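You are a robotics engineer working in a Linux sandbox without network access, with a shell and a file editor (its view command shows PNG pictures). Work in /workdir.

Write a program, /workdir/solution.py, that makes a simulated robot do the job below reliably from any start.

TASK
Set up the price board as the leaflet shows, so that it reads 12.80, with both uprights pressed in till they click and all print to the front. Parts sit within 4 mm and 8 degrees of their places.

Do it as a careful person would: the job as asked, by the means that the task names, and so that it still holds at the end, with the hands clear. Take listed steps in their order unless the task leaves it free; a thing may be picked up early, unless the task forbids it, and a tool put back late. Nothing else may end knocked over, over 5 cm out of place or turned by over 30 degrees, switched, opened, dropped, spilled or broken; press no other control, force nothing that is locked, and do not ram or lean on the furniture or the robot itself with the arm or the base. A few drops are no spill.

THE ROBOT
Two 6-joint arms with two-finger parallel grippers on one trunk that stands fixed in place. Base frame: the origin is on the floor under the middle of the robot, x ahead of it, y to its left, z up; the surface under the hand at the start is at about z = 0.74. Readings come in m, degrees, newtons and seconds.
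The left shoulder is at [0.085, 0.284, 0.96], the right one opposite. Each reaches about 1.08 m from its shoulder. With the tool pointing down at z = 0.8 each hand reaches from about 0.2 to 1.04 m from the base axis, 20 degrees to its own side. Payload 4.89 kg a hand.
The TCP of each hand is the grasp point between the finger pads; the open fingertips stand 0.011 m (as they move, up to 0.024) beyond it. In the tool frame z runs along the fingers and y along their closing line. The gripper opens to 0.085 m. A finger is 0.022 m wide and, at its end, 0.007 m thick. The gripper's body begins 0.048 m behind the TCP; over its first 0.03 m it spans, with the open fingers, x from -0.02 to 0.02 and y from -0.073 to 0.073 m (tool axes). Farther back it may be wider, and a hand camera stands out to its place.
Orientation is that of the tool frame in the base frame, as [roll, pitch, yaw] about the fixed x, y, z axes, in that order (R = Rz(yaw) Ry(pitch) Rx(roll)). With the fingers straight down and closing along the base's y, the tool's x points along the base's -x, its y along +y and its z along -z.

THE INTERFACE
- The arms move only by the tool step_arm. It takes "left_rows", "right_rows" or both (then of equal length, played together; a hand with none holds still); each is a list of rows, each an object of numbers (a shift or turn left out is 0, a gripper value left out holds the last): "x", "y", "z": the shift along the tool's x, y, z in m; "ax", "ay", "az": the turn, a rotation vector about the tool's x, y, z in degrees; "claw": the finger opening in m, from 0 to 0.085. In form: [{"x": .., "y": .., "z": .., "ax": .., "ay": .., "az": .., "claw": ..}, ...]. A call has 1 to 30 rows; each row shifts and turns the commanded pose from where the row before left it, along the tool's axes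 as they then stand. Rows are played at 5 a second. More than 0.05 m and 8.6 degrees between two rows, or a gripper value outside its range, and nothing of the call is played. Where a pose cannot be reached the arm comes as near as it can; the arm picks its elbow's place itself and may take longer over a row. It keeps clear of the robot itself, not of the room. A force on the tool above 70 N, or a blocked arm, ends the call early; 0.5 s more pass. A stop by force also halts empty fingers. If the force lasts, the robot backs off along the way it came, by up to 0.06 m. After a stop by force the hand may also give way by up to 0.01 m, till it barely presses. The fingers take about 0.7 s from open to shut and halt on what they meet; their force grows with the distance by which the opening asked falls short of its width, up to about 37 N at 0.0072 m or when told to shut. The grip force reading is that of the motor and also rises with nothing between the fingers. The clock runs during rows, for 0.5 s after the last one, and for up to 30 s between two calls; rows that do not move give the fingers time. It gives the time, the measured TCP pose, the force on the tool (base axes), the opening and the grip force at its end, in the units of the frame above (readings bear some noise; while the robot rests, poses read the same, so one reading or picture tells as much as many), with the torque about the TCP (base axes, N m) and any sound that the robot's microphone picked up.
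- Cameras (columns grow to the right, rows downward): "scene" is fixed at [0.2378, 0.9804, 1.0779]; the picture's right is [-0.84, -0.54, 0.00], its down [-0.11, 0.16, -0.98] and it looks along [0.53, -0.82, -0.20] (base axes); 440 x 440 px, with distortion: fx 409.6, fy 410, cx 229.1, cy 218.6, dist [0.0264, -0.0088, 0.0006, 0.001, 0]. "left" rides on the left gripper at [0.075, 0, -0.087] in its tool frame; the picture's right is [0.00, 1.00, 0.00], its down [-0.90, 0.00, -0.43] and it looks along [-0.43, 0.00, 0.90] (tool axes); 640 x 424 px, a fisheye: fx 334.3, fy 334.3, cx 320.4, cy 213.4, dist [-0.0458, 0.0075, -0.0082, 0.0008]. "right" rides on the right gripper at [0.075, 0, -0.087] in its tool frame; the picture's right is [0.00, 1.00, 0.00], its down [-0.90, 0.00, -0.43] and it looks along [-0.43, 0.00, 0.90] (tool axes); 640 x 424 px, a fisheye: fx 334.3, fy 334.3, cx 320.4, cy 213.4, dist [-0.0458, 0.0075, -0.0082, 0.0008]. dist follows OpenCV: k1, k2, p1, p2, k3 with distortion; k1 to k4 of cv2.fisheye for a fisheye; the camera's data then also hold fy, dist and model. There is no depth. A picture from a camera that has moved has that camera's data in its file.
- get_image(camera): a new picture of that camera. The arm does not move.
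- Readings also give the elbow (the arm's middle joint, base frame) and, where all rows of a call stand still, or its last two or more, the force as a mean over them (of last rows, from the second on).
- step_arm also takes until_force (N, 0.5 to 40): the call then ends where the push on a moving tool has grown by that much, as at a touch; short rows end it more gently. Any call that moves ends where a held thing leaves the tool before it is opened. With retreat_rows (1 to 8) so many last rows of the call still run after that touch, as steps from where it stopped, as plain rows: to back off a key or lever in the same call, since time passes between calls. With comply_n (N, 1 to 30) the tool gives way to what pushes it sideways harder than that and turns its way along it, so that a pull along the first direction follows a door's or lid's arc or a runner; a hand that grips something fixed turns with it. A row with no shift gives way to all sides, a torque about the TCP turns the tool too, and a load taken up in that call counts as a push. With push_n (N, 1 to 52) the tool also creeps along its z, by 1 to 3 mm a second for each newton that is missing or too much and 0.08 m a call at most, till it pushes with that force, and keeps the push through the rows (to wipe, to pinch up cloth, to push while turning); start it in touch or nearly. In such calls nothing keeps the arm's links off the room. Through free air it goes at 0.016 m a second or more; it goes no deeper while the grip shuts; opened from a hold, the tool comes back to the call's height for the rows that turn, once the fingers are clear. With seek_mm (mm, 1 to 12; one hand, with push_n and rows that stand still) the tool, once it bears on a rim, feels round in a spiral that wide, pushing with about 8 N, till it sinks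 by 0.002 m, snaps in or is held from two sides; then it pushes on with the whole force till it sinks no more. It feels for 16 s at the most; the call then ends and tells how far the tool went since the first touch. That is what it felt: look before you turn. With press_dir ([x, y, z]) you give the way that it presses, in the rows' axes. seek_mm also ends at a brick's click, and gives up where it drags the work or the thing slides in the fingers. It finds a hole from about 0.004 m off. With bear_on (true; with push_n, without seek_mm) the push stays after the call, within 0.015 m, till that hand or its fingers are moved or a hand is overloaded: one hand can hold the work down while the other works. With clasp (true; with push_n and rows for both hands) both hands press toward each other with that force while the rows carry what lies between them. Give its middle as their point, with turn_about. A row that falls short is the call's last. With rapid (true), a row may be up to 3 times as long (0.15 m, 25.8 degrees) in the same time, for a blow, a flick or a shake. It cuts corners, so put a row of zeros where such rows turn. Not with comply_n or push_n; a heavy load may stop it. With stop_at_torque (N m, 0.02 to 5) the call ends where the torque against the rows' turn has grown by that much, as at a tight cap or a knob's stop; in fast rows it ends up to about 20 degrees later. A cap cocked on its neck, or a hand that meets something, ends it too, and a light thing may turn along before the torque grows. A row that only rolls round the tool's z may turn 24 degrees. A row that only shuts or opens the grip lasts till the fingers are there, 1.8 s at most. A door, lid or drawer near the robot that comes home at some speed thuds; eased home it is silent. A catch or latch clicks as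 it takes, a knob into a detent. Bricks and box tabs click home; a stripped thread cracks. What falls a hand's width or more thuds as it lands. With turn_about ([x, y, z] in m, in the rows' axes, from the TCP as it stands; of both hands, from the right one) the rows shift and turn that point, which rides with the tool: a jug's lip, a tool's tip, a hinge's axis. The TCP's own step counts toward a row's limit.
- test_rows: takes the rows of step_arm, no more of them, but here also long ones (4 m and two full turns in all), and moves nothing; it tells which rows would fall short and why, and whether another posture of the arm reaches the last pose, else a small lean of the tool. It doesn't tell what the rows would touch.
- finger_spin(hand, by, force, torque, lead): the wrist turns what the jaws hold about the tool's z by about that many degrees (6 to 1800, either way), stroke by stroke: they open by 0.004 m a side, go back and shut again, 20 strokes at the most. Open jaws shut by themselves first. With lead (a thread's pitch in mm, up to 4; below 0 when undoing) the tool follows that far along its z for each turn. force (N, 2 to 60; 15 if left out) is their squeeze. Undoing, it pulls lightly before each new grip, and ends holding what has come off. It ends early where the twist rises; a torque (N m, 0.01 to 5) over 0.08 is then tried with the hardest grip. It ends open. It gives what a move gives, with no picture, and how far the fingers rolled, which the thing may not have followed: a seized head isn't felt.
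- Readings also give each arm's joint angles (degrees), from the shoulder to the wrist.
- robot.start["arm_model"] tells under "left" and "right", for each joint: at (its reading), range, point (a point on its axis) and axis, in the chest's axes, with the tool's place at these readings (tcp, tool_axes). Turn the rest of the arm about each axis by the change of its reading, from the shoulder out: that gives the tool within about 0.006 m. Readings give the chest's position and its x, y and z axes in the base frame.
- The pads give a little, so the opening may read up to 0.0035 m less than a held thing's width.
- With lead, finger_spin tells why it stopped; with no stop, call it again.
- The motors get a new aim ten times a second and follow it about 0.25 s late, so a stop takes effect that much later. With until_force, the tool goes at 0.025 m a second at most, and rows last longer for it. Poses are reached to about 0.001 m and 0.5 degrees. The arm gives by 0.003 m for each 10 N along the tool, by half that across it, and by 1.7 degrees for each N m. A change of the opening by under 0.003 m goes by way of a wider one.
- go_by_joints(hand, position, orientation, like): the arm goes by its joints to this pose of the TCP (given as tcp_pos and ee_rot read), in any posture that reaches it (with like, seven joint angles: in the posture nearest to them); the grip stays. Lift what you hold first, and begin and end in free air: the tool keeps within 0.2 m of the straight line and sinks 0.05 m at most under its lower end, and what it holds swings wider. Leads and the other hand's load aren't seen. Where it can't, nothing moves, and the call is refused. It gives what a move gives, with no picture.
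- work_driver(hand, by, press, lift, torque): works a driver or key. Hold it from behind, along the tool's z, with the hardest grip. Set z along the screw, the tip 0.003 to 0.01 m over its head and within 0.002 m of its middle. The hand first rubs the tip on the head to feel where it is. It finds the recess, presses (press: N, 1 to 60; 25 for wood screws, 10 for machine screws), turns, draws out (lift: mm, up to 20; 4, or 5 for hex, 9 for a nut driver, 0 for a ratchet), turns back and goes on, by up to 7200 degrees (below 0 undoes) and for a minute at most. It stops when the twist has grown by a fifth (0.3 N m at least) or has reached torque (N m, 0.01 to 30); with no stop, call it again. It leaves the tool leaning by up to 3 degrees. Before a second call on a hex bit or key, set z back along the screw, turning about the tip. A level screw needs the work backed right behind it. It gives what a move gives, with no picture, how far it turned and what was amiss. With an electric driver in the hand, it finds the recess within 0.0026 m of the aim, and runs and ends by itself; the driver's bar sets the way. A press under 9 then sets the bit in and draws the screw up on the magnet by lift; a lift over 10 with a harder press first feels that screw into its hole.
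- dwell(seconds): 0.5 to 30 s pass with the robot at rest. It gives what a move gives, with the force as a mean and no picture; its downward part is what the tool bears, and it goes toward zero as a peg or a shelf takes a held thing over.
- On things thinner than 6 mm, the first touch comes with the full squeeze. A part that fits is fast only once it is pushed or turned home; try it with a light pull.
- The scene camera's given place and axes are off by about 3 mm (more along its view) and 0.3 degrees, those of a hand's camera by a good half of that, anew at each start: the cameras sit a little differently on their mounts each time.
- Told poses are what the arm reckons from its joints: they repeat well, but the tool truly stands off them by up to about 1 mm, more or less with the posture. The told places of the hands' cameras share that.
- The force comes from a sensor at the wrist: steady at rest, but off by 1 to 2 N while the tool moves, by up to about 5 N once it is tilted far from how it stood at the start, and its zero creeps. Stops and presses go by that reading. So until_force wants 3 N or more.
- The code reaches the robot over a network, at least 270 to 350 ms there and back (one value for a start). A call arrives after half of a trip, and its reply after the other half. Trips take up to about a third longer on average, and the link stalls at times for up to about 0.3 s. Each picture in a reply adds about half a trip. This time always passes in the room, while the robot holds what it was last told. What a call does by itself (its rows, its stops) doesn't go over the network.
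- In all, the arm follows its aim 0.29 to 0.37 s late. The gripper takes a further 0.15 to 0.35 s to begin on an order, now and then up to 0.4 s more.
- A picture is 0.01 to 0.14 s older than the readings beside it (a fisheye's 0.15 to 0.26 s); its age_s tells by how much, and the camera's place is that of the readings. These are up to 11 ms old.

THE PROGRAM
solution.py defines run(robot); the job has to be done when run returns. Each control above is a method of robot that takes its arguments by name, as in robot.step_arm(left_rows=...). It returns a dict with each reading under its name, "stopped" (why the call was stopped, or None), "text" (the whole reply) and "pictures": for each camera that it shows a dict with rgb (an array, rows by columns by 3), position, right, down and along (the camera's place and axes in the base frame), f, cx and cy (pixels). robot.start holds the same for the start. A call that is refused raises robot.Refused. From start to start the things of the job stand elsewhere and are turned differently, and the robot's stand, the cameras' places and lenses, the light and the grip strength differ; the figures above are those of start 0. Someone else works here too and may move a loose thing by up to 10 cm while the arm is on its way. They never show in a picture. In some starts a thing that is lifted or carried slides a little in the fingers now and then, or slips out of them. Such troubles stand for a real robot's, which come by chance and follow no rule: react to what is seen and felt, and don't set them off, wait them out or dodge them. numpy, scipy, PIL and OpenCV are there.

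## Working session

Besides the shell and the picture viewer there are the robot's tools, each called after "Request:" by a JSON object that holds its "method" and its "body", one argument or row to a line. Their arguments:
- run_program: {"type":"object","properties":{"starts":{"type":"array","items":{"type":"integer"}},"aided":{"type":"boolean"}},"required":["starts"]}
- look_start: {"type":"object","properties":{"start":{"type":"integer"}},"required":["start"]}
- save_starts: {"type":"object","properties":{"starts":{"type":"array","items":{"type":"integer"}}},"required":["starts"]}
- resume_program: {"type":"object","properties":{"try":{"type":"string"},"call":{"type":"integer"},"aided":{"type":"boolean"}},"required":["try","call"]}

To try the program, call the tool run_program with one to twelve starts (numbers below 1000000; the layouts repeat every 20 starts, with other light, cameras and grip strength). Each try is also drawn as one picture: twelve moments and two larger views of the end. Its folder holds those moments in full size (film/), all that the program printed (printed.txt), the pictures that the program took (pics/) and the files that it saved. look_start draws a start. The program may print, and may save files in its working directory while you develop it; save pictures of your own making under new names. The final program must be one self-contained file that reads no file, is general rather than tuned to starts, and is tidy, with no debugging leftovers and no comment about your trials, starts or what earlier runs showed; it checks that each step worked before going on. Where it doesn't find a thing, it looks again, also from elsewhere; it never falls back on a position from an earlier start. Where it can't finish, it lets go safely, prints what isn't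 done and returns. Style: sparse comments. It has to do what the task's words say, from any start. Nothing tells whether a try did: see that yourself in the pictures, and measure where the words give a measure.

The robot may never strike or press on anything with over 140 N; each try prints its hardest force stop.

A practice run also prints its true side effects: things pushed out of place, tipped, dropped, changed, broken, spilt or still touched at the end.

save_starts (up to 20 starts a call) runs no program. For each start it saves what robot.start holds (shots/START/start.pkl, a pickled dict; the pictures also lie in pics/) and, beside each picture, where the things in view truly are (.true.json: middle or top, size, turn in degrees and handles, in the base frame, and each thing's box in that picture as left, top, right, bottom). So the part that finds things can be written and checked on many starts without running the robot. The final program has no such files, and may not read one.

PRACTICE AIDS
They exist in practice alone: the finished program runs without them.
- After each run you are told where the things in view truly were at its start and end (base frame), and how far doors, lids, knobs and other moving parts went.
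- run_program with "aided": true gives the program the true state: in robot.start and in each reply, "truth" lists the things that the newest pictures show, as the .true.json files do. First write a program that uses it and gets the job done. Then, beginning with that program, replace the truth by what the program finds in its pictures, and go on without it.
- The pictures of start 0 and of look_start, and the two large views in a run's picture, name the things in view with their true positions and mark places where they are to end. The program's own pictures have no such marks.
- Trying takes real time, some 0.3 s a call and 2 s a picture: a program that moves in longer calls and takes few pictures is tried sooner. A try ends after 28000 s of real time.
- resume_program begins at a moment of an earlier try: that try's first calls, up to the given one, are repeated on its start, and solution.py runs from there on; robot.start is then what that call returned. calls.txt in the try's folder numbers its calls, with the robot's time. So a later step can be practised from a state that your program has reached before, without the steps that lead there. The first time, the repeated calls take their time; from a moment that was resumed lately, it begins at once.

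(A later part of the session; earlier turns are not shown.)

```bash
cd /workdir && cat src/e_robot.py src/f_table.py
```

```text
# ---------------------------------------------------------------- the robot

OPEN = 0.085
UPPER_ARM, FOREARM, ARM_OFFSET, WRIST_LINK, WRIST_TO_TCP = 0.425, 0.392, 0.134, 0.1, 0.242


class Trouble(Exception):
    """A step did not work."""


class Dropped(Trouble):
    """A part has left the fingers."""


class Hand:
    def __init__(self, name, start):
        self.name = name
        self.side = 1 if name == 'left' else -1
        self.read(start)
        self.aim = self.pose
        self.claw = OPEN
        self.holds = 0.0
        self.mount = inv(self.pose) @ camera_pose(start['pictures'][name])
        self.mend = np.eye(4)
        self.mends = []
        model = start['arm_model'][name]
        self.shoulder = np.add(start['chest position'], model['point'][0])
        self.limits = np.delete(np.array(model['range'], float), 2, axis=0) + (4, -4)
        self.limits[2, 0], self.limits[4] = 14, (15, 165)

    def read(self, reply):
        self.pose = shift(*reply[self.name + '_tcp_pos']) @ turn(*reply[self.name + '_ee_rot'])
        self.force = np.array(reply[self.name + '_contact_force'])
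        self.width = reply[self.name + '_width']

    def lag(self):
        """What has to be added to a pose for the arm to get there."""
        return inv(self.pose) @ self.aim

    def rows(self, path):
        steps = [untwist(inv(A) @ B) / np.repeat([1, DEG], 3) for A, B in zip(path, path[1:])]
        return [dict(zip(('x', 'y', 'z', 'ax', 'ay', 'az', 'claw'), map(float, (*step, self.claw)))) for step in steps]

    @contextlib.contextmanager
    def supposing(self, pose):
        saved, self.pose = self.pose, pose
        try:
            yield
        finally:
            self.pose = saved

    def calibrate(self, picture):
        """Corrects the camera's told place by where it sees its own open fingers."""
        told = camera_pose(picture)

        def fitted(start):
            view, fingers = View(picture, start), Body(open_fingers_shape(), self.pose, reach=16)
            fit([view], [fingers], (2.0, 0.25), rounds=3)
            return fingers.match, view.pose

        match, pose = max((fitted(told @ at(z=z)) for z in range(-8, 9, 2)), key=lambda result: result[0])
        self.mends.append((match, untwist(inv(told) @ pose)))
        least = max(0.6, max(match for match, _ in self.mends) - 0.1)
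        self.mend = twist(np.median([mend for match, mend in self.mends if match > least] or [np.zeros(6)], axis=0))

    def posture(self, tools):
        """The six joint angles at these poses of the tool, and the corners from the elbow to the wrist."""
        mirror = np.array([1, self.side, 1])
        x, z = tools[..., :3, 0] * mirror, tools[..., :3, 2] * mirror
        wrist = (tools[..., :3, 3] - self.shoulder) * mirror - WRIST_TO_TCP * z
        radius = np.maximum(np.hypot(wrist[..., 0], wrist[..., 1]), ARM_OFFSET)
        heading = np.arctan2(wrist[..., 1], wrist[..., 0]) + np.arcsin(ARM_OFFSET / radius)
        ahead = np.stack([np.cos(heading), np.sin(heading), 0 * heading], -1)
        aside = np.cross(UP, ahead)
        link = np.cross(z, aside)
        link /= np.linalg.norm(link, axis=-1, keepdims=True) + 1e-12
        end = wrist - WRIST_LINK * link
        far, high = dot(end, ahead), end[..., 2]
        stretch = (far ** 2 + high ** 2 - UPPER_ARM ** 2 - FOREARM ** 2) / (2 * UPPER_ARM * FOREARM)
        bend = np.arccos(np.clip(stretch, -1, 1)) - np.maximum(stretch - 1, 0)
        lift = np.arctan2(far, high) - np.arctan2(FOREARM * np.sin(bend), UPPER_ARM + FOREARM * np.cos(bend))
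        pitch = (lift + bend + np.arctan2(link[..., 2], dot(link, ahead)) + 76 * DEG) % (2 * np.pi) - 76 * DEG
        swing, roll = np.arccos(np.clip(-dot(z, aside), -1, 1)), np.arctan2(-dot(x, np.cross(link, z)), -dot(x, link))
        elbow = UPPER_ARM * (np.sin(lift)[..., None] * ahead + np.cos(lift)[..., None] * UP)
        corners = np.stack([elbow, end + ARM_OFFSET * aside, end, wrist], -2) * mirror + self.shoulder
        return np.stack([-heading, lift, bend, pitch, swing, roll], -1) / DEG, corners

    def excess(self, joints):
        return np.maximum(self.limits[:, 0] - joints, joints - self.limits[:, 1]).max(-1)

    def reaches(self, tools):
        """Which of these poses the arm takes without nearing a limit, stretching out or flipping."""
        return self.excess(self.posture(tools)[0]) < 0

    def follow(self, poses, step):
        """The poses on the way from the first of these to the last; None if the arm can't follow them.
        If it starts beyond a limit, it may not get any farther beyond."""
        way = np.array([T for A, B in zip(poses, poses[1:]) for T in between(A, B, step, 15)])
        joints = self.posture(np.vstack([[poses[0]], way]))[0]
        excess = self.excess(joints)
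        return list(way) if excess.max() <= max(excess[0], 0) and np.abs(np.diff(joints, axis=0)).max() < 60 else None

    def wrist(self, tool):
        """Points along the forearm and the wrist."""
        corners = self.posture(tool)[1]
        return np.vstack([np.linspace(a, b, n) for a, b, n in zip(corners, corners[1:], (8, 4, 3))])


def between(A, B, step, spin):
    """Poses on the straight way from A to B, B included."""
    way = B[:3, 3] - A[:3, 3]
    swing = untwist(inv(A) @ B)[3:]
    n = int(max(1, np.ceil(np.linalg.norm(way) / step - 1e-6), np.ceil(np.linalg.norm(swing) / DEG / spin - 1e-6)))
    return [shift(*way * i / n) @ A @ twist(np.r_[0, 0, 0, swing * i / n]) for i in range(1, n + 1)]


class Rig:
    def __init__(self, robot):
        self.robot = robot
        self.left, self.right = self.hands = [Hand(name, robot.start) for name in ('left', 'right')]
        self.reply = robot.start
        self.clicked = False

    def other(self, hand):
        return self.left if hand is self.right else self.right

    def take(self, reply):
        self.reply = reply
        for hand in self.hands:
            hand.read(reply)
        sounds = [line for line in reply['text'].split('\n') if 'heard' in line]
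        self.clicked |= any('snap' in line or 'click' in line for line in sounds)

    def check_holds(self):
        for hand in self.hands:
            if hand.width < 0.5 * hand.holds:
                raise Dropped(f'a part slipped out of the {hand.name} hand')

    def play(self, paths, **options):
        """Plays lists of poses, one for each hand named. Returns why it was stopped, or None."""
        while any(paths.values()):
            paths = {hand: between(hand.aim, path[0], 0.049, 8.5) + path[1:] if path else [hand.aim]
                     for hand, path in paths.items()}
            length = min(max(map(len, paths.values())), 30)
            played = {hand: ([hand.aim] + path + path[-1:] * length)[:length + 1] for hand, path in paths.items()}
            paths = {hand: path[length:] for hand, path in paths.items()}
            rows = {hand.name + '_rows': hand.rows(path) for hand, path in played.items()}
            self.take(self.robot.step_arm(**rows, **options))
            stopped = self.reply['stopped']
            for hand, path in played.items():
                off = apart(path[-1], hand.pose)[0]
                if stopped and "row's line" in stopped:
                    fine = [T for A, B in zip(path, path[1:]) for T in between(A, B, 0.0002, 0.2)]
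                    hand.aim = min(fine, key=lambda T: np.linalg.norm((T - hand.pose)[:3] * [0.1, 0.1, 0.1, 1]))
                else:
                    hand.aim = hand.pose if stopped or off > 0.004 + 0.0004 * np.linalg.norm(hand.force) else path[-1]
                stopped = stopped or ('the arm fell short' if off > 0.025 else None)
            self.check_holds()
            if stopped:
                return stopped
        return None

    def move(self, routes, step=0.045, spin=8.0, settle=2, **options):
        paths = {}
        for hand, route in routes.items():
            legs = [between(A, B, step, spin) + [B] for A, B in zip([hand.aim] + list(route), route)
                    if not np.allclose(A, B)]
            paths[hand] = sum(legs, [])[:-1] + [route[-1]] * (settle if legs else max(settle, 1))
        return self.play(paths, **options)

    def go(self, hand, *route, claw=None, **options):
        if claw is not None:
            hand.claw = claw
        return self.move({hand: route}, **options)

    def grip(self, hand, claw):
        self.go(hand, hand.aim, claw=claw, settle=1)

    def look(self, hand, picture=None):
        picture = picture or self.robot.get_image(camera=hand.name)['pictures'][hand.name]
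        if hand.width > 0.084 and len(hand.mends) < 5:
            hand.calibrate(picture)
        screens = [(h.pose, gripper_shape(h.width)) for h in self.hands]
        return View(picture, camera_pose(picture) @ hand.mend, screens)

    def viewpoint(self, hand, eye, target, yaw=0.0):
        """The tool pose that puts the hand's camera at `eye`, looking at `target`."""
        along = np.subtract(target, eye) / np.linalg.norm(np.subtract(target, eye))
        right = turn(z=yaw)[:3, 1]
        right = right - along * (along @ right)
        right /= np.linalg.norm(right)
        T = shift(*eye)
        T[:3, :3] = np.c_[right, np.cross(along, right), along]
        return T @ inv(hand.mount)


# ---------------------------------------------------------------- the table and what stands on it

FACING = -90.0
ALL_YAWS, RACK_YAWS = np.arange(0, 360, 3.0), np.arange(FACING - 40, FACING + 41, 2.0)
ON_TABLE = (5, 5, 0.3, 0.05, 0.05, 2)
CAMERA_PLAY = (0.7, 0.15)
WRIST_RADIUS = 0.062
RACK_TOP, RAIL_LANES = 8, (-108, -7)


class Thing:
    """Something whose pose is kept relative to what carries it: a rack, the base, a hand, or None."""

    def __init__(self, name, shape, carrier=None, offset=None):
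        self.name, self.shape, self.carrier, self.offset = name, shape, carrier, offset
        self.lost = self.fallen = False
        self.marks = list(MARKS.get(shape, ()))
        self.sightings = None
        self.surveyed = None
        self.misses, self.pushed_from = [], []

    @property
    def pose(self):
        return self.offset if self.carrier is None else self.carrier.pose @ self.offset

    @pose.setter
    def pose(self, pose):
        self.offset = pose if self.carrier is None else inv(self.carrier.pose) @ pose

    def pass_to(self, carrier):
        pose, self.carrier = self.pose, carrier
        self.pose = pose

    def lose(self):
        self.pass_to(None)
        self.lost = True

    def prints(self):
        return [] if self.shape in MARKS else self.marks

    def credit(self, body, views):
        """How well a body that was fitted to these views stands for this part; 0 if it doesn't."""
        scores = [likeness(mark, view, body.pose) for mark in self.prints() for view in views if self.sightings is None]
        shown = max((score for score in scores if score is not None), default=0.4)
        sure = body.match >= 0.42 and shown > 0.3 and body.seen >= (6 if shown > 0.6 else 15)
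        return body.seen * body.match * (0.5 + shown) * sure


class Table:
    """Where things are, as last seen, and how to get about between them."""

    def __init__(self, rig):
        self.rig = rig
        self.z = 0.74
        self.edge = None
        self.doubts = []
        self.frame = []
        self.rng = np.random.default_rng(0)
        self.base, self.rail = Thing('base', BASE), Thing('top rail', RAIL)
        self.figure_rack, self.frame_rack = Thing('figure rack', FIGURE_RACK), Thing('frame rack', FRAME_RACK)
        self.leaflet = Thing('leaflet', LEAFLET)
        self.tiles = [Thing('figure tile', TILE, self.figure_rack, at(*place, 10)) for place in RACK_PLACES[:6]]
        self.star = Thing('star', STAR, self.figure_rack, at(*RACK_PLACES[7], 10))
        self.unit = Thing('unit tile', UNIT, self.figure_rack, at(*RACK_PLACES[8], 10))
        self.uprights = [Thing('upright', UPRIGHT, self.frame_rack, at(x, 107, 10)) for x in (-50, 50)]
        self.name_panel = Thing('name panel', NAME_PANEL, self.frame_rack, at(0, 30, 8))
        self.offer_panel = Thing('offer panel', OFFER_PANEL, self.frame_rack, at(0, -45, 8))
        self.things = [self.base, self.figure_rack, self.frame_rack, self.rail, self.star, self.unit, self.name_panel,
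                       self.offer_panel] + self.tiles + self.uprights

    def on(self, carrier):
        return [t for t in self.things if t.carrier is carrier]

    def known(self):
        return [t for t in self.things
                if not t.lost and t.offset is not None and getattr(t.carrier, 'offset', True) is not None]

    def solids(self, but=()):
        return [(t.pose, t.shape) for t in self.known() if t not in but]

    def obstacles(self, but=()):
        """The solids, and what is kept clear of without being measured."""
        rims = [(self.figure_rack.pose, FIGURE_RIM), (self.frame_rack.pose, FRAME_RIM)]
        return self.solids(but) + self.doubts + rims + [(self.leaflet.pose @ LEAFLET_SLOPE, LEAFLET_ZONE)]

    def middle(self):
        """The spot between the racks where the board is built."""
        y = (self.figure_rack.pose[1, 3] + self.frame_rack.pose[1, 3]) / 2
        return np.array([max(self.edge + 0.15, 0.66), y, self.z])

    def holds(self, points):
        """Which points are over the part of the table that the hands can work on."""
        x, y = points[..., 0], points[..., 1]
        return (x > self.edge - 0.01) & (x < 1.2) & (np.abs(y - self.middle()[1]) < 0.62)

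    def survey(self):
        rig, large = self.rig, (self.base, self.frame_rack, self.figure_rack, self.leaflet)
        views = [rig.look(hand, rig.robot.start['pictures'][hand.name]) for hand in rig.hands]
        for eye_x, aim_x, eye_y, aim_y in ((0.42, 0.76, 0.3, 0.25), (0.66, 1.05, 0.2, 0.12), (0.52, 0.7, 0.2, 0.0),
                                           (0.64, 1.0, 0.45, 0.5)):
            goals = {hand: rig.viewpoint(hand, (eye_x, hand.side * eye_y, 1.16), (aim_x, hand.side * aim_y, self.z))
                     for hand in rig.hands}
            rig.move({hand: [shift(z=max(1.04 - hand.aim[2, 3], 0)) @ hand.aim, goal] for hand, goal in goals.items()})
            views += [rig.look(hand) for hand in rig.hands]
            if len(views) >= 6 and all(self.find(thing, views) for thing in large):
                self.edge = self.find_edge(views)
                if self.find(self.rail, views):
                    return
        raise Trouble('not every part was found')

    def find_edge(self, views):
        """The x of the table's front edge, between the racks."""
        racks = np.array([self.figure_rack.pose[:3, 3], self.frame_rack.pose[:3, 3]])
        sure = racks[:, 0].min() - 0.14
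        xs, ys = np.arange(sure - 0.2, sure + 0.03, 0.002), racks[:, 1].mean() + np.linspace(-0.25, 0.25, 26)
        pale = colour_at(views, self.z, 'pale', np.stack(np.meshgrid(xs, ys, [self.z], indexing='ij'), -1)[:, :, 0])
        share = (pale > 0.5).mean(1)
        rise = share[8:] - share[:-8]
        if rise.max() < 0.3:
            return sure
        return min(sure, xs[4:-4][rise > 0.9 * rise.max()].max())

    def load(self, thing):
        """The parts that are seen as one with a thing: all that stand in a rack, or the frame on the base."""
        return self.frame if thing is self.base else self.on(thing)

    def laden(self, thing):
        shape = Shape().add(thing.shape, (0, 0, 0))
        for part in self.load(thing):
            shape.add(part.shape, part.offset[:3, 3] / MM)
        return shape

    def measure(self, views, bodies, camera_play=CAMERA_PLAY, rounds=3):
        """Fits the bodies of a {thing: body} dict; whatever else is known may hide them. Nothing is stored."""
        rest = self.solids(but=[part for thing in bodies for part in (thing, *self.load(thing))])
        views = [copy.copy(view) for view in views]
        for view in views:
            view.screens = view.screens + rest
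        fit(views, list(bodies.values()), camera_play if len(views) > 1 else (0, 0), rounds)
        return views

    def steady_base(self):
        """The base for a fit in which little of it shows: held near where it was last seen from above."""
        return Body(self.laden(self.base), self.base.surveyed, (0.8, 0.8, 0.3, 0.1, 0.1, 0.3), reach=4)

    def floor(self, thing, pose):
        on_rack = thing is self.rail and np.all(np.abs(apply(inv(self.frame_rack.pose), pose[:3, 3])[:2]) < 0.14)
        return self.z + RACK_TOP * MM * on_rack

    def pattern(self, thing):
        """The colours by which a thing is searched for, its possible turns, and the score of a likely find."""
        places = [tile.offset[:2, 3] / MM for tile in self.tiles if tile.carrier is self.figure_rack]
        return {self.base: (BASE_PATTERN, ALL_YAWS, 0.5), self.rail: (RAIL_PATTERN, ALL_YAWS[:60], 0.5),
                self.frame_rack: (FRAME_RACK_PATTERN, RACK_YAWS, 0.4), self.leaflet: (LEAFLET_PATTERN, RACK_YAWS, 0.5),
                self.figure_rack: (figure_rack_pattern(places), RACK_YAWS, 0.3)}[thing]

    def find(self, thing, views, near=None):
        """Searches the pictures for something that lies on the table."""
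        pattern, yaws, least = self.pattern(thing)
        best, found = 0.0, thing.pose
        for score, pose in search(views, self.z, pattern, yaws, near, count=4 if thing is self.rail else 1):
            stray = thing is self.rail and (pose[0, 3] < self.edge
                                            or BASE.distance(apply(inv(self.base.pose), pose[:3, 3])) < 0.005)
            if score > 0.3 * least and not stray:
                thing.pose = shift(z=self.floor(thing, pose) - self.z) @ pose
                body = Body(self.laden(thing), thing.pose, ON_TABLE, reach=10)
                self.measure(views, {thing: body})
                if body.match > (0.38 if score > least else 0.62) and score + body.match > best:
                    best, found = score + body.match, body.pose
        thing.pose = found
        if best:
            thing.surveyed = found
        return best > 0

    def confirm(self, thing, views):
        """Refines the pose of something that lies on the table, if it is still where it was."""
        pivot = inv(thing.pose) @ shift(*apply(thing.pose, thing.shape.middle))
        body = Body(self.laden(thing), thing.pose, ON_TABLE, pivot)
        self.measure(views, {thing: body})
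        if body.match > 0.55 and body.seen >= 15:
            thing.pose = thing.surveyed = body.pose
            return True
        return False

    def overlook(self, hand, point, bearings=(0,), height=0.36):
        """A picture of this point from above, or None if the hand can't get there."""
        for back, bearing in itertools.product((0.18, 0.3, 0.42), bearings):
            eye = point + turn(z=bearing)[:3, :3] @ (-back, 0, height)
            if self.visit(hand, self.rig.viewpoint(hand, eye, point, bearing)):
                return self.rig.look(hand)
        return None

    def locate(self, thing, hand):
        """Looks for the thing round where it was last seen, then from other sides and farther off."""
        views = []
        for bearing, height in ((0, 0.36), (-35, 0.36), (35, 0.36), (0, 0.46)):
            views += filter(None, [self.overlook(hand, thing.pose[:3, 3], (bearing, 0), height)])
            near = thing.pose[:3, 3] if len(views) < 3 else None
            if views and (self.find(thing, views, near) or len(views) > 1 and self.confirm(thing, views)):
                return
        raise Trouble(f'the {thing.name} was not found again')

    def room(self, hand, pose, width=None, but=(), arms=True, sagging=False):
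        """How far the gripper, its load and the wrist are from the table, the things and the other arm."""
        load, other = self.on(hand), self.rig.other(hand)
        moving = [(pose, gripper_shape(max(hand.width, hand.claw) if width is None else width))]
        moving += [(pose @ t.offset, t.shape) for t in load if t not in but]
        moving += [(shift(z=-sag(pose, T, shape)) @ T, shape) for T, shape in moving[1:] if sagging]
        solids = self.obstacles(but=load + list(but)) + [(other.pose, gripper_shape(other.width))] * arms
        points, wrist = np.vstack([apply(T, shape.skin) for T, shape in moving]), hand.wrist(pose)
        gaps = [points[:, 2].min() - self.z] + [gap(*a, *b) for a in moving for b in solids]
        from_wrist = [wrist[:, 2].min() - self.z] + [shape.distance(apply(inv(T), wrist)).min() for T, shape in solids]
        if arms:
            other_wrist = other.wrist(other.pose)
            from_wrist += [cdist(points, other_wrist).min(), cdist(wrist, other_wrist).min() - WRIST_RADIUS - 0.02]
        return min(min(gaps), min(from_wrist) - WRIST_RADIUS)

    def passable(self, hand, poses, need, **options):
        """Whether the hand gets along these poses with this much room."""
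        start = (poses[0] is hand.aim or hand.reaches(poses[0])) and self.room(hand, poses[0], **options) >= need
        way = start and hand.follow(poses, 0.03)
        return bool(way) and all(self.room(hand, T, **options) >= need for T in way)

    def route(self, hand, goal):
        """The lowest clear way to the goal: up, across and down, else a detour. None if there is none."""
        if not hand.reaches(goal) or self.room(hand, goal) < 0.001:
            return None
        tight = min(0.008, self.room(hand, hand.aim), self.room(hand, goal)) - 0.002
        low = min(hand.aim[2, 3], goal[2, 3])
        heights = np.arange(low, max(low + 0.1, 1.26), 0.04)
        for ample, lean, height, flip in lattice((True, False), (0, 0.8), heights, (False, True)):
            first, last = (shift(*max(height - T[2, 3], 0) * np.array([-lean * (T[0, 3] > 0.85), 0, 1])) @ T
                           for T in (hand.aim, goal))
            across = [first] + [shift(*(first[:3, 3] + last[:3, 3]) / 2) @ DOWN] * flip + [last]
            legs = [hand.follow(poses, 0.035) for poses in ([hand.aim, first], across, [last, goal])]
            wide = 0.028 if ample else 0.012
            if all(legs) and all(self.room(hand, T, sagging=ample) >= wide for T in across + legs[1]) \
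                    and all(self.room(hand, T) >= tight for T in legs[0] + legs[2]):
                return across + [goal]
        return self.detour(hand, goal)

    def detour(self, hand, goal):
        """Grows random clear ways from the hand and from the goal till two of them can be joined."""
        trees = [[([T], self.room(hand, T))] for T in (hand.aim, goal)]
        front = min(hand.aim[0, 3], goal[0, 3], self.edge + 0.12) - 0.01 if hand.holds else 0
        for lap in range(400):
            tree, others = trees[lap % 2], trees[1 - lap % 2]
            way, room = tree[-1 - min(int(self.rng.exponential(3)), len(tree) - 1)]
            size = self.rng.choice((0.15, 0.4, 1))
            step = shift(*size * self.rng.normal((-0.02, 0, 0.04), 0.06)) @ way[-1]
            step = step @ twist(size * self.rng.normal((0, 0, -0.03, 0, 0, 0), (0, 0, 0.02, 0.25, 0.25, 0.6)))
            step[0, 3] = max(step[0, 3], front)
            roomy = min(self.room(hand, step), 0.02) if hand.reaches(step) else -1
            need = min(room, 0.015)
            if roomy < need or step[2, 3] > 1.3 or not self.passable(hand, [way[-1], step], need - 0.002):
                continue
            tree.append((way + [step], roomy))
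            costs = [np.dot(apart(step, rest[-1]), (1, 0.003)) - 10 * min(room, 0.02) for rest, room in others]
            rest, room = others[np.argmin(costs)]
            if min(room, roomy) > 0.012 and self.passable(hand, [step, rest[-1]], 0.012):
                return ((rest + [step] + way[::-1]) if lap % 2 else (way + [step] + rest[::-1]))[1:]
        return None

    def drive(self, hand, way):
        """Tells whether the hand got to the end of the way. It backs off if it was stopped."""
        if not way:
            return False
        if self.rig.go(hand, *way) or apart(hand.pose, way[-1])[0] > 0.012:
            self.rig.go(hand, at(z=50) @ hand.aim)
            return False
        return True

    def visit(self, hand, goal):
        """Takes the hand to the goal if it can get there; the other hand makes way if it is empty."""
        other = self.rig.other(hand)
        if not hand.reaches(goal) or self.room(hand, goal, arms=False) < 0.001:
            return False
        way = self.route(hand, goal)
        if not (way or other.holds or self.parked(other)) and self.drive(other, self.route(other, self.parking(other))):
            way = self.route(hand, goal)
        return self.drive(hand, way)

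    def travel(self, hand, goal, claw=None):
        if claw is not None:
            hand.claw = claw
        if not self.visit(hand, goal):
            raise Trouble(f'no clear way for the {hand.name} hand')

    def arrange(self, goals):
        """Takes both hands, open, to these poses; the one whose way is clear goes first."""
        for hand in sorted(goals, key=lambda hand: self.route(hand, goals[hand]) is None):
            self.travel(hand, goals[hand], OPEN)

    def parking(self, hand):
        return shift(0.5, self.middle()[1] + 0.42 * hand.side, 1.1) @ DOWN

    def parked(self, hand):
        return apart(hand.aim, self.parking(hand))[0] < 0.02

    def park(self, hand):
        if not self.parked(hand):
            self.travel(hand, self.parking(hand))
```

```bash
cd /workdir && ./lg.sh 038 244 600 1200 | head -70; cat dev/vis.py; cat src/h_find.py
```

```text
 605 CONFIRM frame rack True 1 #112 0.59/131 moved 1
 613 close True right w 4.0/4.0 c y d [0.0 0.0 -1.0] [0.0 0.0 67.2] world [0.0 -0.0 -1.0] off [-0.4 -0.1 0.1]
 615 !! stopped in row 6 (right hand): the held thing left the tool [[557.0, 97.0, 1039.0, 85.1], [748.0, -262.0, 859.0, 0.0]]
 615 TROUBLE a part slipped out of the right hand
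 666 pin #117 na 0.97/213 region 0.00 0.01 [744.8 -263. 787. ]
 666 found [744.8 -263. 787. ] up [0.0, 0.09, 1.0] 38s
 701 close True right w 4.0/4.0 c y d [0.0 0.0 -1.0] [0.0 0.0 67.2] world [0.1 -0.0 -1.0] off [0.6 -0.4 -0.2]
 709 !! stopped in row 9 (right hand): the held thing left the tool [[557.0, 95.0, 1039.0, 85.1], [742.0, -262.0, 1097.0, 0.0]]
 709 TROUBLE a part slipped out of the right hand
 758 pin #125 na 1.00/206 region 1.51 1.50 [719.7 -260.4 761.9]
 758 found [719.7 -260.4 761.9] up [0.0, -0.96, 0.27] 47s
 758 recognise 2 [[0.01, 0.04, 0.04], [], [0.02, 0.01, 0.03], []]
 758 NUDGE
 796 push right [0.0 -0.0 -1.0] asked [0.0 0.0 -50.0] went [0.6 -0.3 -47.8] z 756.3 [0.1 0.0 -0.4] False
 799 push right [0.0 -0.0 -1.0] asked [6.9 36.4 0.0] went [6.7 35.0 2.4] z 756.5 [-0.2 -2.0 0.5] False
 852 pin #132 na 1.00/207 region 1.60 1.58 [724.8 -227.9 761.8]
 852 found [724.8 -227.9 761.8] up [-0.0, -0.96, -0.26] 45s
 852 recognise 2 [[0.02, 0.02, 0.02], [], [0.01, 0.04, 0.04], []]
 852 NUDGE
 898 push right [-0.0 -0.0 -1.0] asked [0.0 0.0 -50.0] went [-0.4 -1.5 -47.3] z 756.3 [-0.1 -0.1 -0.3] False
 901 push right [-0.0 -0.0 -1.0] asked [-9.8 -51.1 0.0] went [-9.9 -51.8 2.6] z 756.2 [-0.1 -0.2 -0.5] False
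 957 pin #139 na 0.88/206 region 1.16 1.44 [715.7 -277.5 761.9]
 957 found [715.7 -277.5 761.9] up [0.0, 0.97, -0.26] 52s
 957 recognise 2 [[], [0.04, 0.03, 0.04], [], [0.02, 0.01, 0.02]]
 957 NUDGE
 996 push right [-0.0 -0.0 -1.0] asked [0.0 0.0 -50.0] went [-0.4 -1.0 -46.7] z 757.2 [0.3 -0.1 -0.3] False
1000 push right [-0.0 -0.0 -1.0] asked [9.8 51.1 0.0] went [8.4 47.6 3.8] z 757.7 [0.3 -0.6 -0.7] True
1001 push right [-0.0 -0.0 -1.0] asked [0.7 3.7 0.0] went [0.9 2.8 4.3] z 758.2 [0.1 -0.8 0.1] False
1057 pin #146 na 1.00/206 region 1.63 1.59 [724.1 -232.2 761.8]
1057 found [724.1 -232.2 761.8] up [0.0, 0.97, -0.26] 52s
1057 recognise 2 [[], [0.01, 0.04, 0.04], [], [0.03, 0.02, 0.02]]
1057 NUDGE
1102 push right [0.0 0.0 -1.0] asked [0.0 0.0 -50.0] went [-0.2 0.9 -49.3] z 754.3 [-0.3 -0.7 -0.4] False
1106 push right [0.0 -0.0 -1.0] asked [-9.6 -51.1 0.0] went [-9.8 -49.9 0.2] z 753.8 [0.2 -0.3 -0.8] False
1165 pin #153 na 1.00/209 region 1.44 1.42 [714.7 -280.9 761.6]
1165 found [714.7 -280.9 761.6] up [-0.0, -0.97, -0.26] 54s
1165 recognise 2 [[0.02, 0.02, 0.02], [], [0.01, 0.04, 0.04], []]
1165 NUDGE
Stopped: the name panel is not fitted: it did not go in
Not in place: name panel, offer panel, top rail, star
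import sys,pickle,json,glob,os
sys.path.insert(0,'/workdir/dev')
from mont import mont,lab
for _f in sorted(glob.glob('/workdir/src/*.py')): exec(compile(open(_f).read(),_f,'exec'))
np.set_printoptions(precision=2,suppress=True,linewidth=170)
MOUNT0=shift(0.075,0,-0.0878); MOUNT0[:3,:3]=np.array([[0,1,0],[-0.9027,0,-0.4302],[-0.4302,0,0.9027]]).T
def mkview(p,width=0.085):
    T=camera_pose(p); tool=T@inv(MOUNT0)
    if 'read' in p:
        h=min(['left','right'],key=lambda h:np.linalg.norm(p['read'][h+'_tcp_pos']-tool[:3,3])); width=p['read'][h+'_width']
    return View(p,screens=[(tool,gripper_shape(width))])
def draw(view,bodies,s=2,crop=None,g=0.7,flip=True,dots=True):
    im=(255*(view.rgb[:,:,::-1]/255)**g).astype(np.uint8); im=cv2.resize(im,None,fx=s,fy=s,interpolation=cv2.INTER_CUBIC)
    solids=[(b.pose,b.shape) for b in bodies]; al=[]
    for b in bodies:
        if not len(b.shape.edges): continue
        t=Trace(view,b,solids,3)
        if not t.size: continue
        f,w=t.peaks(1.0); al.append(t.uv)
        for uv,n,ff,ww in zip(t.uv,t.normal,f,w):
            d=np.array([n[1],-n[0]])*2
            P=lambda q:tuple(np.round(((q+0.5)*s-0.5)*16).astype(int))
            cv2.line(im,P(uv-d),P(uv+d),(0,255,0) if abs(ff)<1 and ww>0.3 else (255,0,255),1,cv2.LINE_AA,4)
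    if crop is True and al:
        al=np.vstack(al); crop=[max(0,al[:,0].min()-15),max(0,al[:,1].min()-15),al[:,0].max()+15,al[:,1].max()+15]
    if crop is not None and crop is not True: im=im[int(crop[1]*s):int(crop[3]*s),int(crop[0]*s):int(crop[2]*s)]
    return np.ascontiguousarray(im[::-1,::-1]) if flip and view.fisheye else im
def truth(s):
    th={}
    for c in ['scene','left','right']:
        for t in json.load(open(f'/workdir/shots/{s%20}/pics/000_{c}.true.json'))['things']:
            th[(t['name'],tuple(t['centre']))]=t
    out={}
    for k,t in th.items(): out.setdefault(k[0],[]).append(t)
    return out
def tpose(t): return planar(t['centre'][0],t['centre'][1],t['yaw'],t['foot_top_z'][0])
def ortho(view,T,ur,vr,res=0.25,g=0.7,step=10):
    U,V=np.meshgrid(np.arange(ur[0],ur[1],res),np.arange(vr[1],vr[0],-res))
    im=view.sample(view.project(apply(T,np.stack([U,V,0*U],-1)*MM)))[:,:,::-1]
    im=np.ascontiguousarray((255*np.clip(im/255,0,1)**g).astype(np.uint8))
    for u in np.arange(np.ceil(ur[0]/step),ur[1]/step)*step:
        x=int(round((u-ur[0])/res)); cv2.line(im,(x,0),(x,8),(0,255,0)); cv2.putText(im,'%d'%u,(x-10,20),0,0.35,(0,255,0))
    for v in np.arange(np.ceil(vr[0]/step),vr[1]/step)*step:
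        y=int(round((vr[1]-v)/res)); cv2.line(im,(0,y),(8,y),(0,255,0)); cv2.putText(im,'%d'%v,(10,y+4),0,0.35,(0,255,0))
    return im
from scipy.optimize import least_squares
def fitdims(build,D,free,groups,laps=3,extra=[],cam=(1.0,0.15),tie=True):
    """groups: list of (views, pose). Fits dims, poses and cameras."""
    D=dict(D); groups=[[v,T] for v,T in groups]
    for lap in range(laps):
        sh=build(D); obs=[]
        for gi,g in enumerate(groups):
            b=Body(sh,g[1],(3,3,0.01,0.01,0.01,1),reach=8 if lap==0 else 2); 
            for v in g[0]:
                if not hasattr(v,'p0'): v.p0=v.pose
                v.pose=v.p0 if lap==0 else v.pose
            fit(g[0],[b],cam); g[1]=b.pose
            for v in g[0]:
                t=Trace(v,b,[(b.pose,sh)],4)
                if not t.size: continue
                f,w=t.peaks(2.0 if lap==0 else 1.2); obs.append((gi,v,t,f,w))
        def un(x):
            d=dict(D); d.update(zip(free,x[:len(free)])); return d
        n=len(free)
        def res(x):
            s=build(un(x)); r=[]
            for k,(gi,v,t,f,w) in enumerate(obs):
                P=s.edges[t.edge,0]*(1-t.along[:,None])+s.edges[t.edge,1]*t.along[:,None]
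                c=x[n+6*k:n+6*k+6]; Tc=v.pose@twist(c*np.repeat([MM,DEG],3))
                r.append(np.sqrt(w)*(((v.project(apply(groups[gi][1],P),Tc)-t.uv)*t.normal).sum(1)-f))
                r.append(0.3*untwist(inv(v.p0)@Tc)/np.repeat([cam[0]*MM,cam[1]*DEG],3))
            return np.concatenate(r+[(x[:n]-[D[k] for k in free])*0.05])
        x=least_squares(res,np.r_[[D[k] for k in free],np.zeros(6*len(obs))],loss='soft_l1',f_scale=0.3,max_nfev=15).x
        D=un(x)
        for k,o in enumerate(obs): o[1].pose=o[1].pose@twist(x[n+6*k:n+6*k+6]*np.repeat([MM,DEG],3))
        r=res(x); print('lap',lap,'med',np.median(np.abs(r[r!=0])).round(3))
    print({k:round(float(D[k]),2) for k in free})
    return D,groups
def load(run,start='*'):
    return Shots(glob.glob('/workdir/runs/%03d_start%s/shots.pkl'%(run,start))[0])
class Shots:
    def __init__(z,f): z.S=pickle.load(open(f,'rb'))
    def __len__(z): return len(z.S)
    def __getitem__(z,i):
        if isinstance(i,slice): return [z[k] for k in range(len(z.S))[i]]
        s=z.S[i]
        v=View(dict(rgb=s['rgb'],f=s['focal'][0],fy=s['focal'][1],cx=s['centre'][0],cy=s['centre'][1],dist=s['dist'],model='fisheye'),s['pose'],[(T,gripper_shape(w)) for T,w in s['tools'].values()])
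        v.s=s; v.tool=s['tools'][s['hand']][0]; v.width=s['tools'][s['hand']][1]; v.no=i; return v
def sheet(V,idx,n=3,s=1,g=0.8):
    mont([lab((255*(V[i].rgb[::-1,::-1,::-1]/255)**g).astype(np.uint8),'%d %s'%(i,V[i].s['tag'])) for i in idx],'/workdir/v/a.png',n,s)
def tags(V): print(' '.join('%d%s:%s'%(i,v.s['hand'][0],v.s['tag'].replace(' ','_')) for i,v in enumerate(V) if i==0 or v.s['tag']!=V[i-1].s['tag']))
LEAF={}
def restore(run,start,i,V=None,C=None):
    """A table as it was known at shot i."""
    V=V or load(run,start); s=V[i].s
    C=C or pickle.load(open('/workdir/runs/%03d_start%d/cases.pkl'%(run,start),'rb'))
    class R: pass
    r=R(); r.start=pickle.load(open(f'/workdir/shots/{start%20}/start.pkl','rb'))
    rig=Rig(r); t=Table(rig); t.edge=s['edge']
    for h in rig.hands: h.pose,h.width=s['tools'][h.name]; h.aim=h.pose; h.claw=min(h.width,OPEN); h.joints=s['joints'][h.name]
    for x,(n,p,c),ms in zip(t.things,s['things'],C['marks']):
        x.name=n; x.carrier=None; x.offset=p if p is not None else np.eye(4); x.lost=p is None; x.marks=list(MARKS.get(x.shape,())) or [Mark(*m) for m in ms]
    by={x.name:x for x in t.things[:3]}; by.update({h.name:h for h in rig.hands})
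    for x,(n,p,c) in zip(t.things,s['things']):
        x.pass_to(by.get(c))
        if c in ('left','right'): by[c].holds=by[c].width
    t.base.surveyed=t.base.pose
    if (run,start) not in LEAF:
        b=Body(LEAFLET,search(V[:6],t.z,LEAFLET_PATTERN,RACK_YAWS)[0][1],ON_TABLE,reach=10); fit(V[:6],[b],(0.7,0.15),3); LEAF[run,start]=b.pose
    t.leaflet.pose=LEAF[run,start]
    for x,seat in zip(t.uprights+[t.rail],[(SOCKET_X,SOCKET_Y,SEAT),(-SOCKET_X,SOCKET_Y,SEAT),(0,SOCKET_Y,UPRIGHT_TOP-16)]):
        if x.carrier is t.base and not x.lost and s['tag'].split(' ',1)[-1]!=x.name: x.offset=at(*seat); t.frame.append(x)
    return rig,t,V


# ---------------------------------------------------------------- finding a part that has fallen

class Finder:
    """Takes pictures of the table before a part is lifted, and finds the part by what has changed in them."""

    def __init__(self, table):
        self.table, self.rig = table, table.rig
        self.before, self.vacated, self.slotted = [], None, True

    def tour(self):
        views, middle = [], self.table.middle()
        for eye, aim, yaw in (((0.1, 0.38), (0.1, 0.1), -90), ((-0.22, 0.18), (0.08, 0.14), 0)):
            self.table.arrange({hand: self.rig.viewpoint(hand, middle + (eye[0], eye[1] * hand.side, 0.44),
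                                                         middle + (aim[0], aim[1] * hand.side, 0), yaw * hand.side)
                                for hand in self.rig.hands})
            views += [self.rig.look(hand) for hand in self.rig.hands]
        return views

    def refresh(self, views):
        """Brings the places of the large things up to date. Gives those that were not made out."""
        table = self.table
        return [thing for thing in (table.base, table.figure_rack, table.frame_rack, table.rail)
                if not (thing.carrier or thing.lost or thing.fallen)
                and not (table.confirm(thing, views) or table.find(thing, views, thing.pose[:3, 3]))]

    def remember(self, part):
        self.before = self.tour()
        for thing in self.refresh(self.before):
            self.table.locate(thing, self.rig.left if thing is self.table.figure_rack else self.rig.right)
        self.vacated, self.slotted = (part.pose, part.shape), part.carrier is not None

    def close_views(self, pose, shape):
        """Three pictures of the shape at this pose, from near and from different sides."""
        table, views, sides = self.table, [], []
        target, points = apply(pose, shape.middle), apply(pose, shape.skin[::len(shape.skin) // 30]) + 0.004 * UP
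        hands = sorted(self.rig.hands, key=lambda hand: hand.side * (table.middle()[1] - target[1]))
        stances = lattice((0.22, 0.3, 0.37), hands, (55, 75)) + lattice((0.25, 0.35, 0.45), hands, (40, 27))
        bearings = (0, -80, 80, -40, 40, -60, 60, -125, 125)
        for least, (distance, hand, rise), bearing in lattice((0.7, 0.35), stances, bearings):
            bearing *= hand.side
            side = turn(y=rise, z=bearing)[:3, 0]
            eye = target - distance * side
            hidden = [solid.hides(apply(inv(T), eye), apply(inv(T), points)) for T, solid in table.solids()]
            if np.any(hidden, axis=0).mean() > 1 - least or any(side @ other > 0.93 for other in sides):
                continue
            goals = [self.rig.viewpoint(hand, eye, target, yaw) for yaw in (np.clip(bearing, -90, 90), 0)]
            if any(table.room(hand, goal, arms=False) > 0.012 and table.visit(hand, goal) for goal in goals):
                views.append(self.rig.look(hand))
                sides.append(side)
                if len(views) == 3:
                    break
        return views

    def rough_poses(self, part, views, likely):
        """The region score, and groups of poses near which the part may be, the most telling first."""
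        table, shape, rng = self.table, part.shape, self.table.rng
        probes = [Probe(view, table.solids()) for view in views]
        changes = [change_map(probe, before, table.z, self.vacated) for probe, before in zip(probes, self.before)]
        region, above = region_scorer(probes, changes, shape), support_scorer([], shape, table.z)
        groups = [np.array(poses) for poses in (likely[:1], likely[1:]) if poses]
        for _ in range(3):
            rest = region_scorer(probes, changes, shape)
            starts = fallen_poses(probes, changes, shape, table.z, table.holds, rng)
            if len(starts):
                poses = climb(lambda P: rest(P) + 0.002 * above(P), starts, 8, shape.middle, 60)[1]
                spots = carry(poses, shape.middle[None])[:, 0]
                groups.append(poses[np.linalg.norm(spots - spots[0], axis=1) < 0.05])
                changes = [change - np.maximum(change, 0) * covered(probe.view, poses[0], shape)
                           for probe, change in zip(probes, changes)]
        edges, found = edge_scorer(probes, shape), []
        for group in groups:
            starts = np.vstack([group, scatter(np.repeat(group, 600 // len(group), axis=0), 3, shape.middle, rng)])
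            scores, poses = climb(lambda P: edges(P) + 10 * region(P) + 0.3 * above(P).clip(-1, 0),
                                  starts, 2.5, shape.middle, 15, 8)
            if table.holds(apply(poses[0], shape.middle)):
                found.append((scores[0], np.vstack([poses, group])))
        return region, [group for _, group in sorted(found, key=lambda item: -item[0])]

    def pin_down(self, part, views, region, poses, likely):
        """The body that best suits the near pictures, starting from these poses. At a likely pose a slot holds it."""
        table, shape, likely = self.table, part.shape, np.array(likely)
        near = [solid for solid in table.solids() if gap(poses[0], shape, *solid) < FAR]
        probes = [Probe(view, table.solids()) for view in views]
        looks, outline = part_scorer(probes, part, poses[0]), edge_scorer(probes, shape, 3)
        support = support_scorer(near, shape, table.z)

        def score(P):
            off = carry(P, shape.middle[None]) - carry(likely, shape.middle[None])[:, 0]
            slotted = (np.linalg.norm(off * (1, 1, 0.35), axis=-1) < 0.004).any(1)
            return looks(P) + 10 * region(P) + 1.5 * support(P) * ~slotted

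        swings = 0.06 / np.hypot(np.roll(shape.size, 1), np.roll(shape.size, 2)) / DEG
        wide = scatter(np.repeat(poses[:1], 6000, axis=0), (8, 8, 8, *swings), shape.middle, table.rng)
        wide = climb(lambda P: outline(P) + 10 * region(P), wide, 6, shape.middle, 150)[1]
        close = scatter(np.repeat(poses, 1500 // len(poses), axis=0), 4, shape.middle, table.rng)
        likely_near = [pose for pose in likely if gap(poses[0], shape, pose, shape) < 0.01]
        rivals = [climb(score, np.array([*poses, *likely_near, *wide[:20], *close]), 2.5, shape.middle, 40, 12)[1][0]]
        for pose in rolled(rivals[0], shape) if shape in MARKS else ():
            starts = scatter(np.tile(pose, (700, 1, 1)), (4, 4, 4, 2, 2, 2), shape.middle, table.rng)
            rivals.append(climb(score, starts, 2, shape.middle, 9, 8)[1][0])
        bodies = [Body(shape, pose, (2,) * 6, shift(*shape.middle), reach=4) for pose in rivals]
        results = [(body, table.measure(views, {part: body})) for body in bodies]
        return max(results, key=lambda result: result[0].seen * result[0].match)

    def seek(self, part, likely=()):
        """Finds the part. Near its slot, or near one of the likely poses, it is taken to be turned as there."""
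        table, shape = self.table, part.shape
        likely = [self.vacated[0], *likely]
        table.doubts = [(pose, shape) for pose in likely]
        views = self.tour()
        self.refresh(views)
        region, groups = self.rough_poses(part, views, likely)
        results = []
        for group in groups:
            table.doubts = [(pose, shape) for pose in likely + [group[0]]]
            views = self.close_views(group[0], shape)
            if len(views) > 1:
                body, views = self.pin_down(part, views, region, group, likely)
                printed = any((likeness(mark, view, body.pose @ way) or 0) > 0.6
                              for mark, view, way in lattice(part.prints(), views, turnings(shape)))
                if body.match > 0.6 and body.seen >= (12 if printed else 20):
                    change = np.clip(region(body.pose[None])[0], -0.5, 1)
                    results.append((body.match * body.seen * (1 + change + printed), body, views))
                if body.match > 0.75 and body.seen > max(30, 450 * shape.size.max()):
                    break
        if not results:
            raise Trouble(f'the {part.name} fell and was not found again')
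        _, body, views = max(results, key=lambda result: result[0])
        found = shift(z=max(table.z - apply(body.pose, shape.skin)[:, 2].min(), 0)) @ body.pose
        part.pose, part.lost, part.fallen, table.doubts = found, False, True, []
        part.sightings = [(view, body.pose) for view in views]
        for pose, way in lattice(likely if self.slotted else likely[1:], turnings(shape)):
            if np.all(np.less(apart(found @ way, pose), (0.035, 12))):
                part.pose, part.sightings = found @ way, None
```

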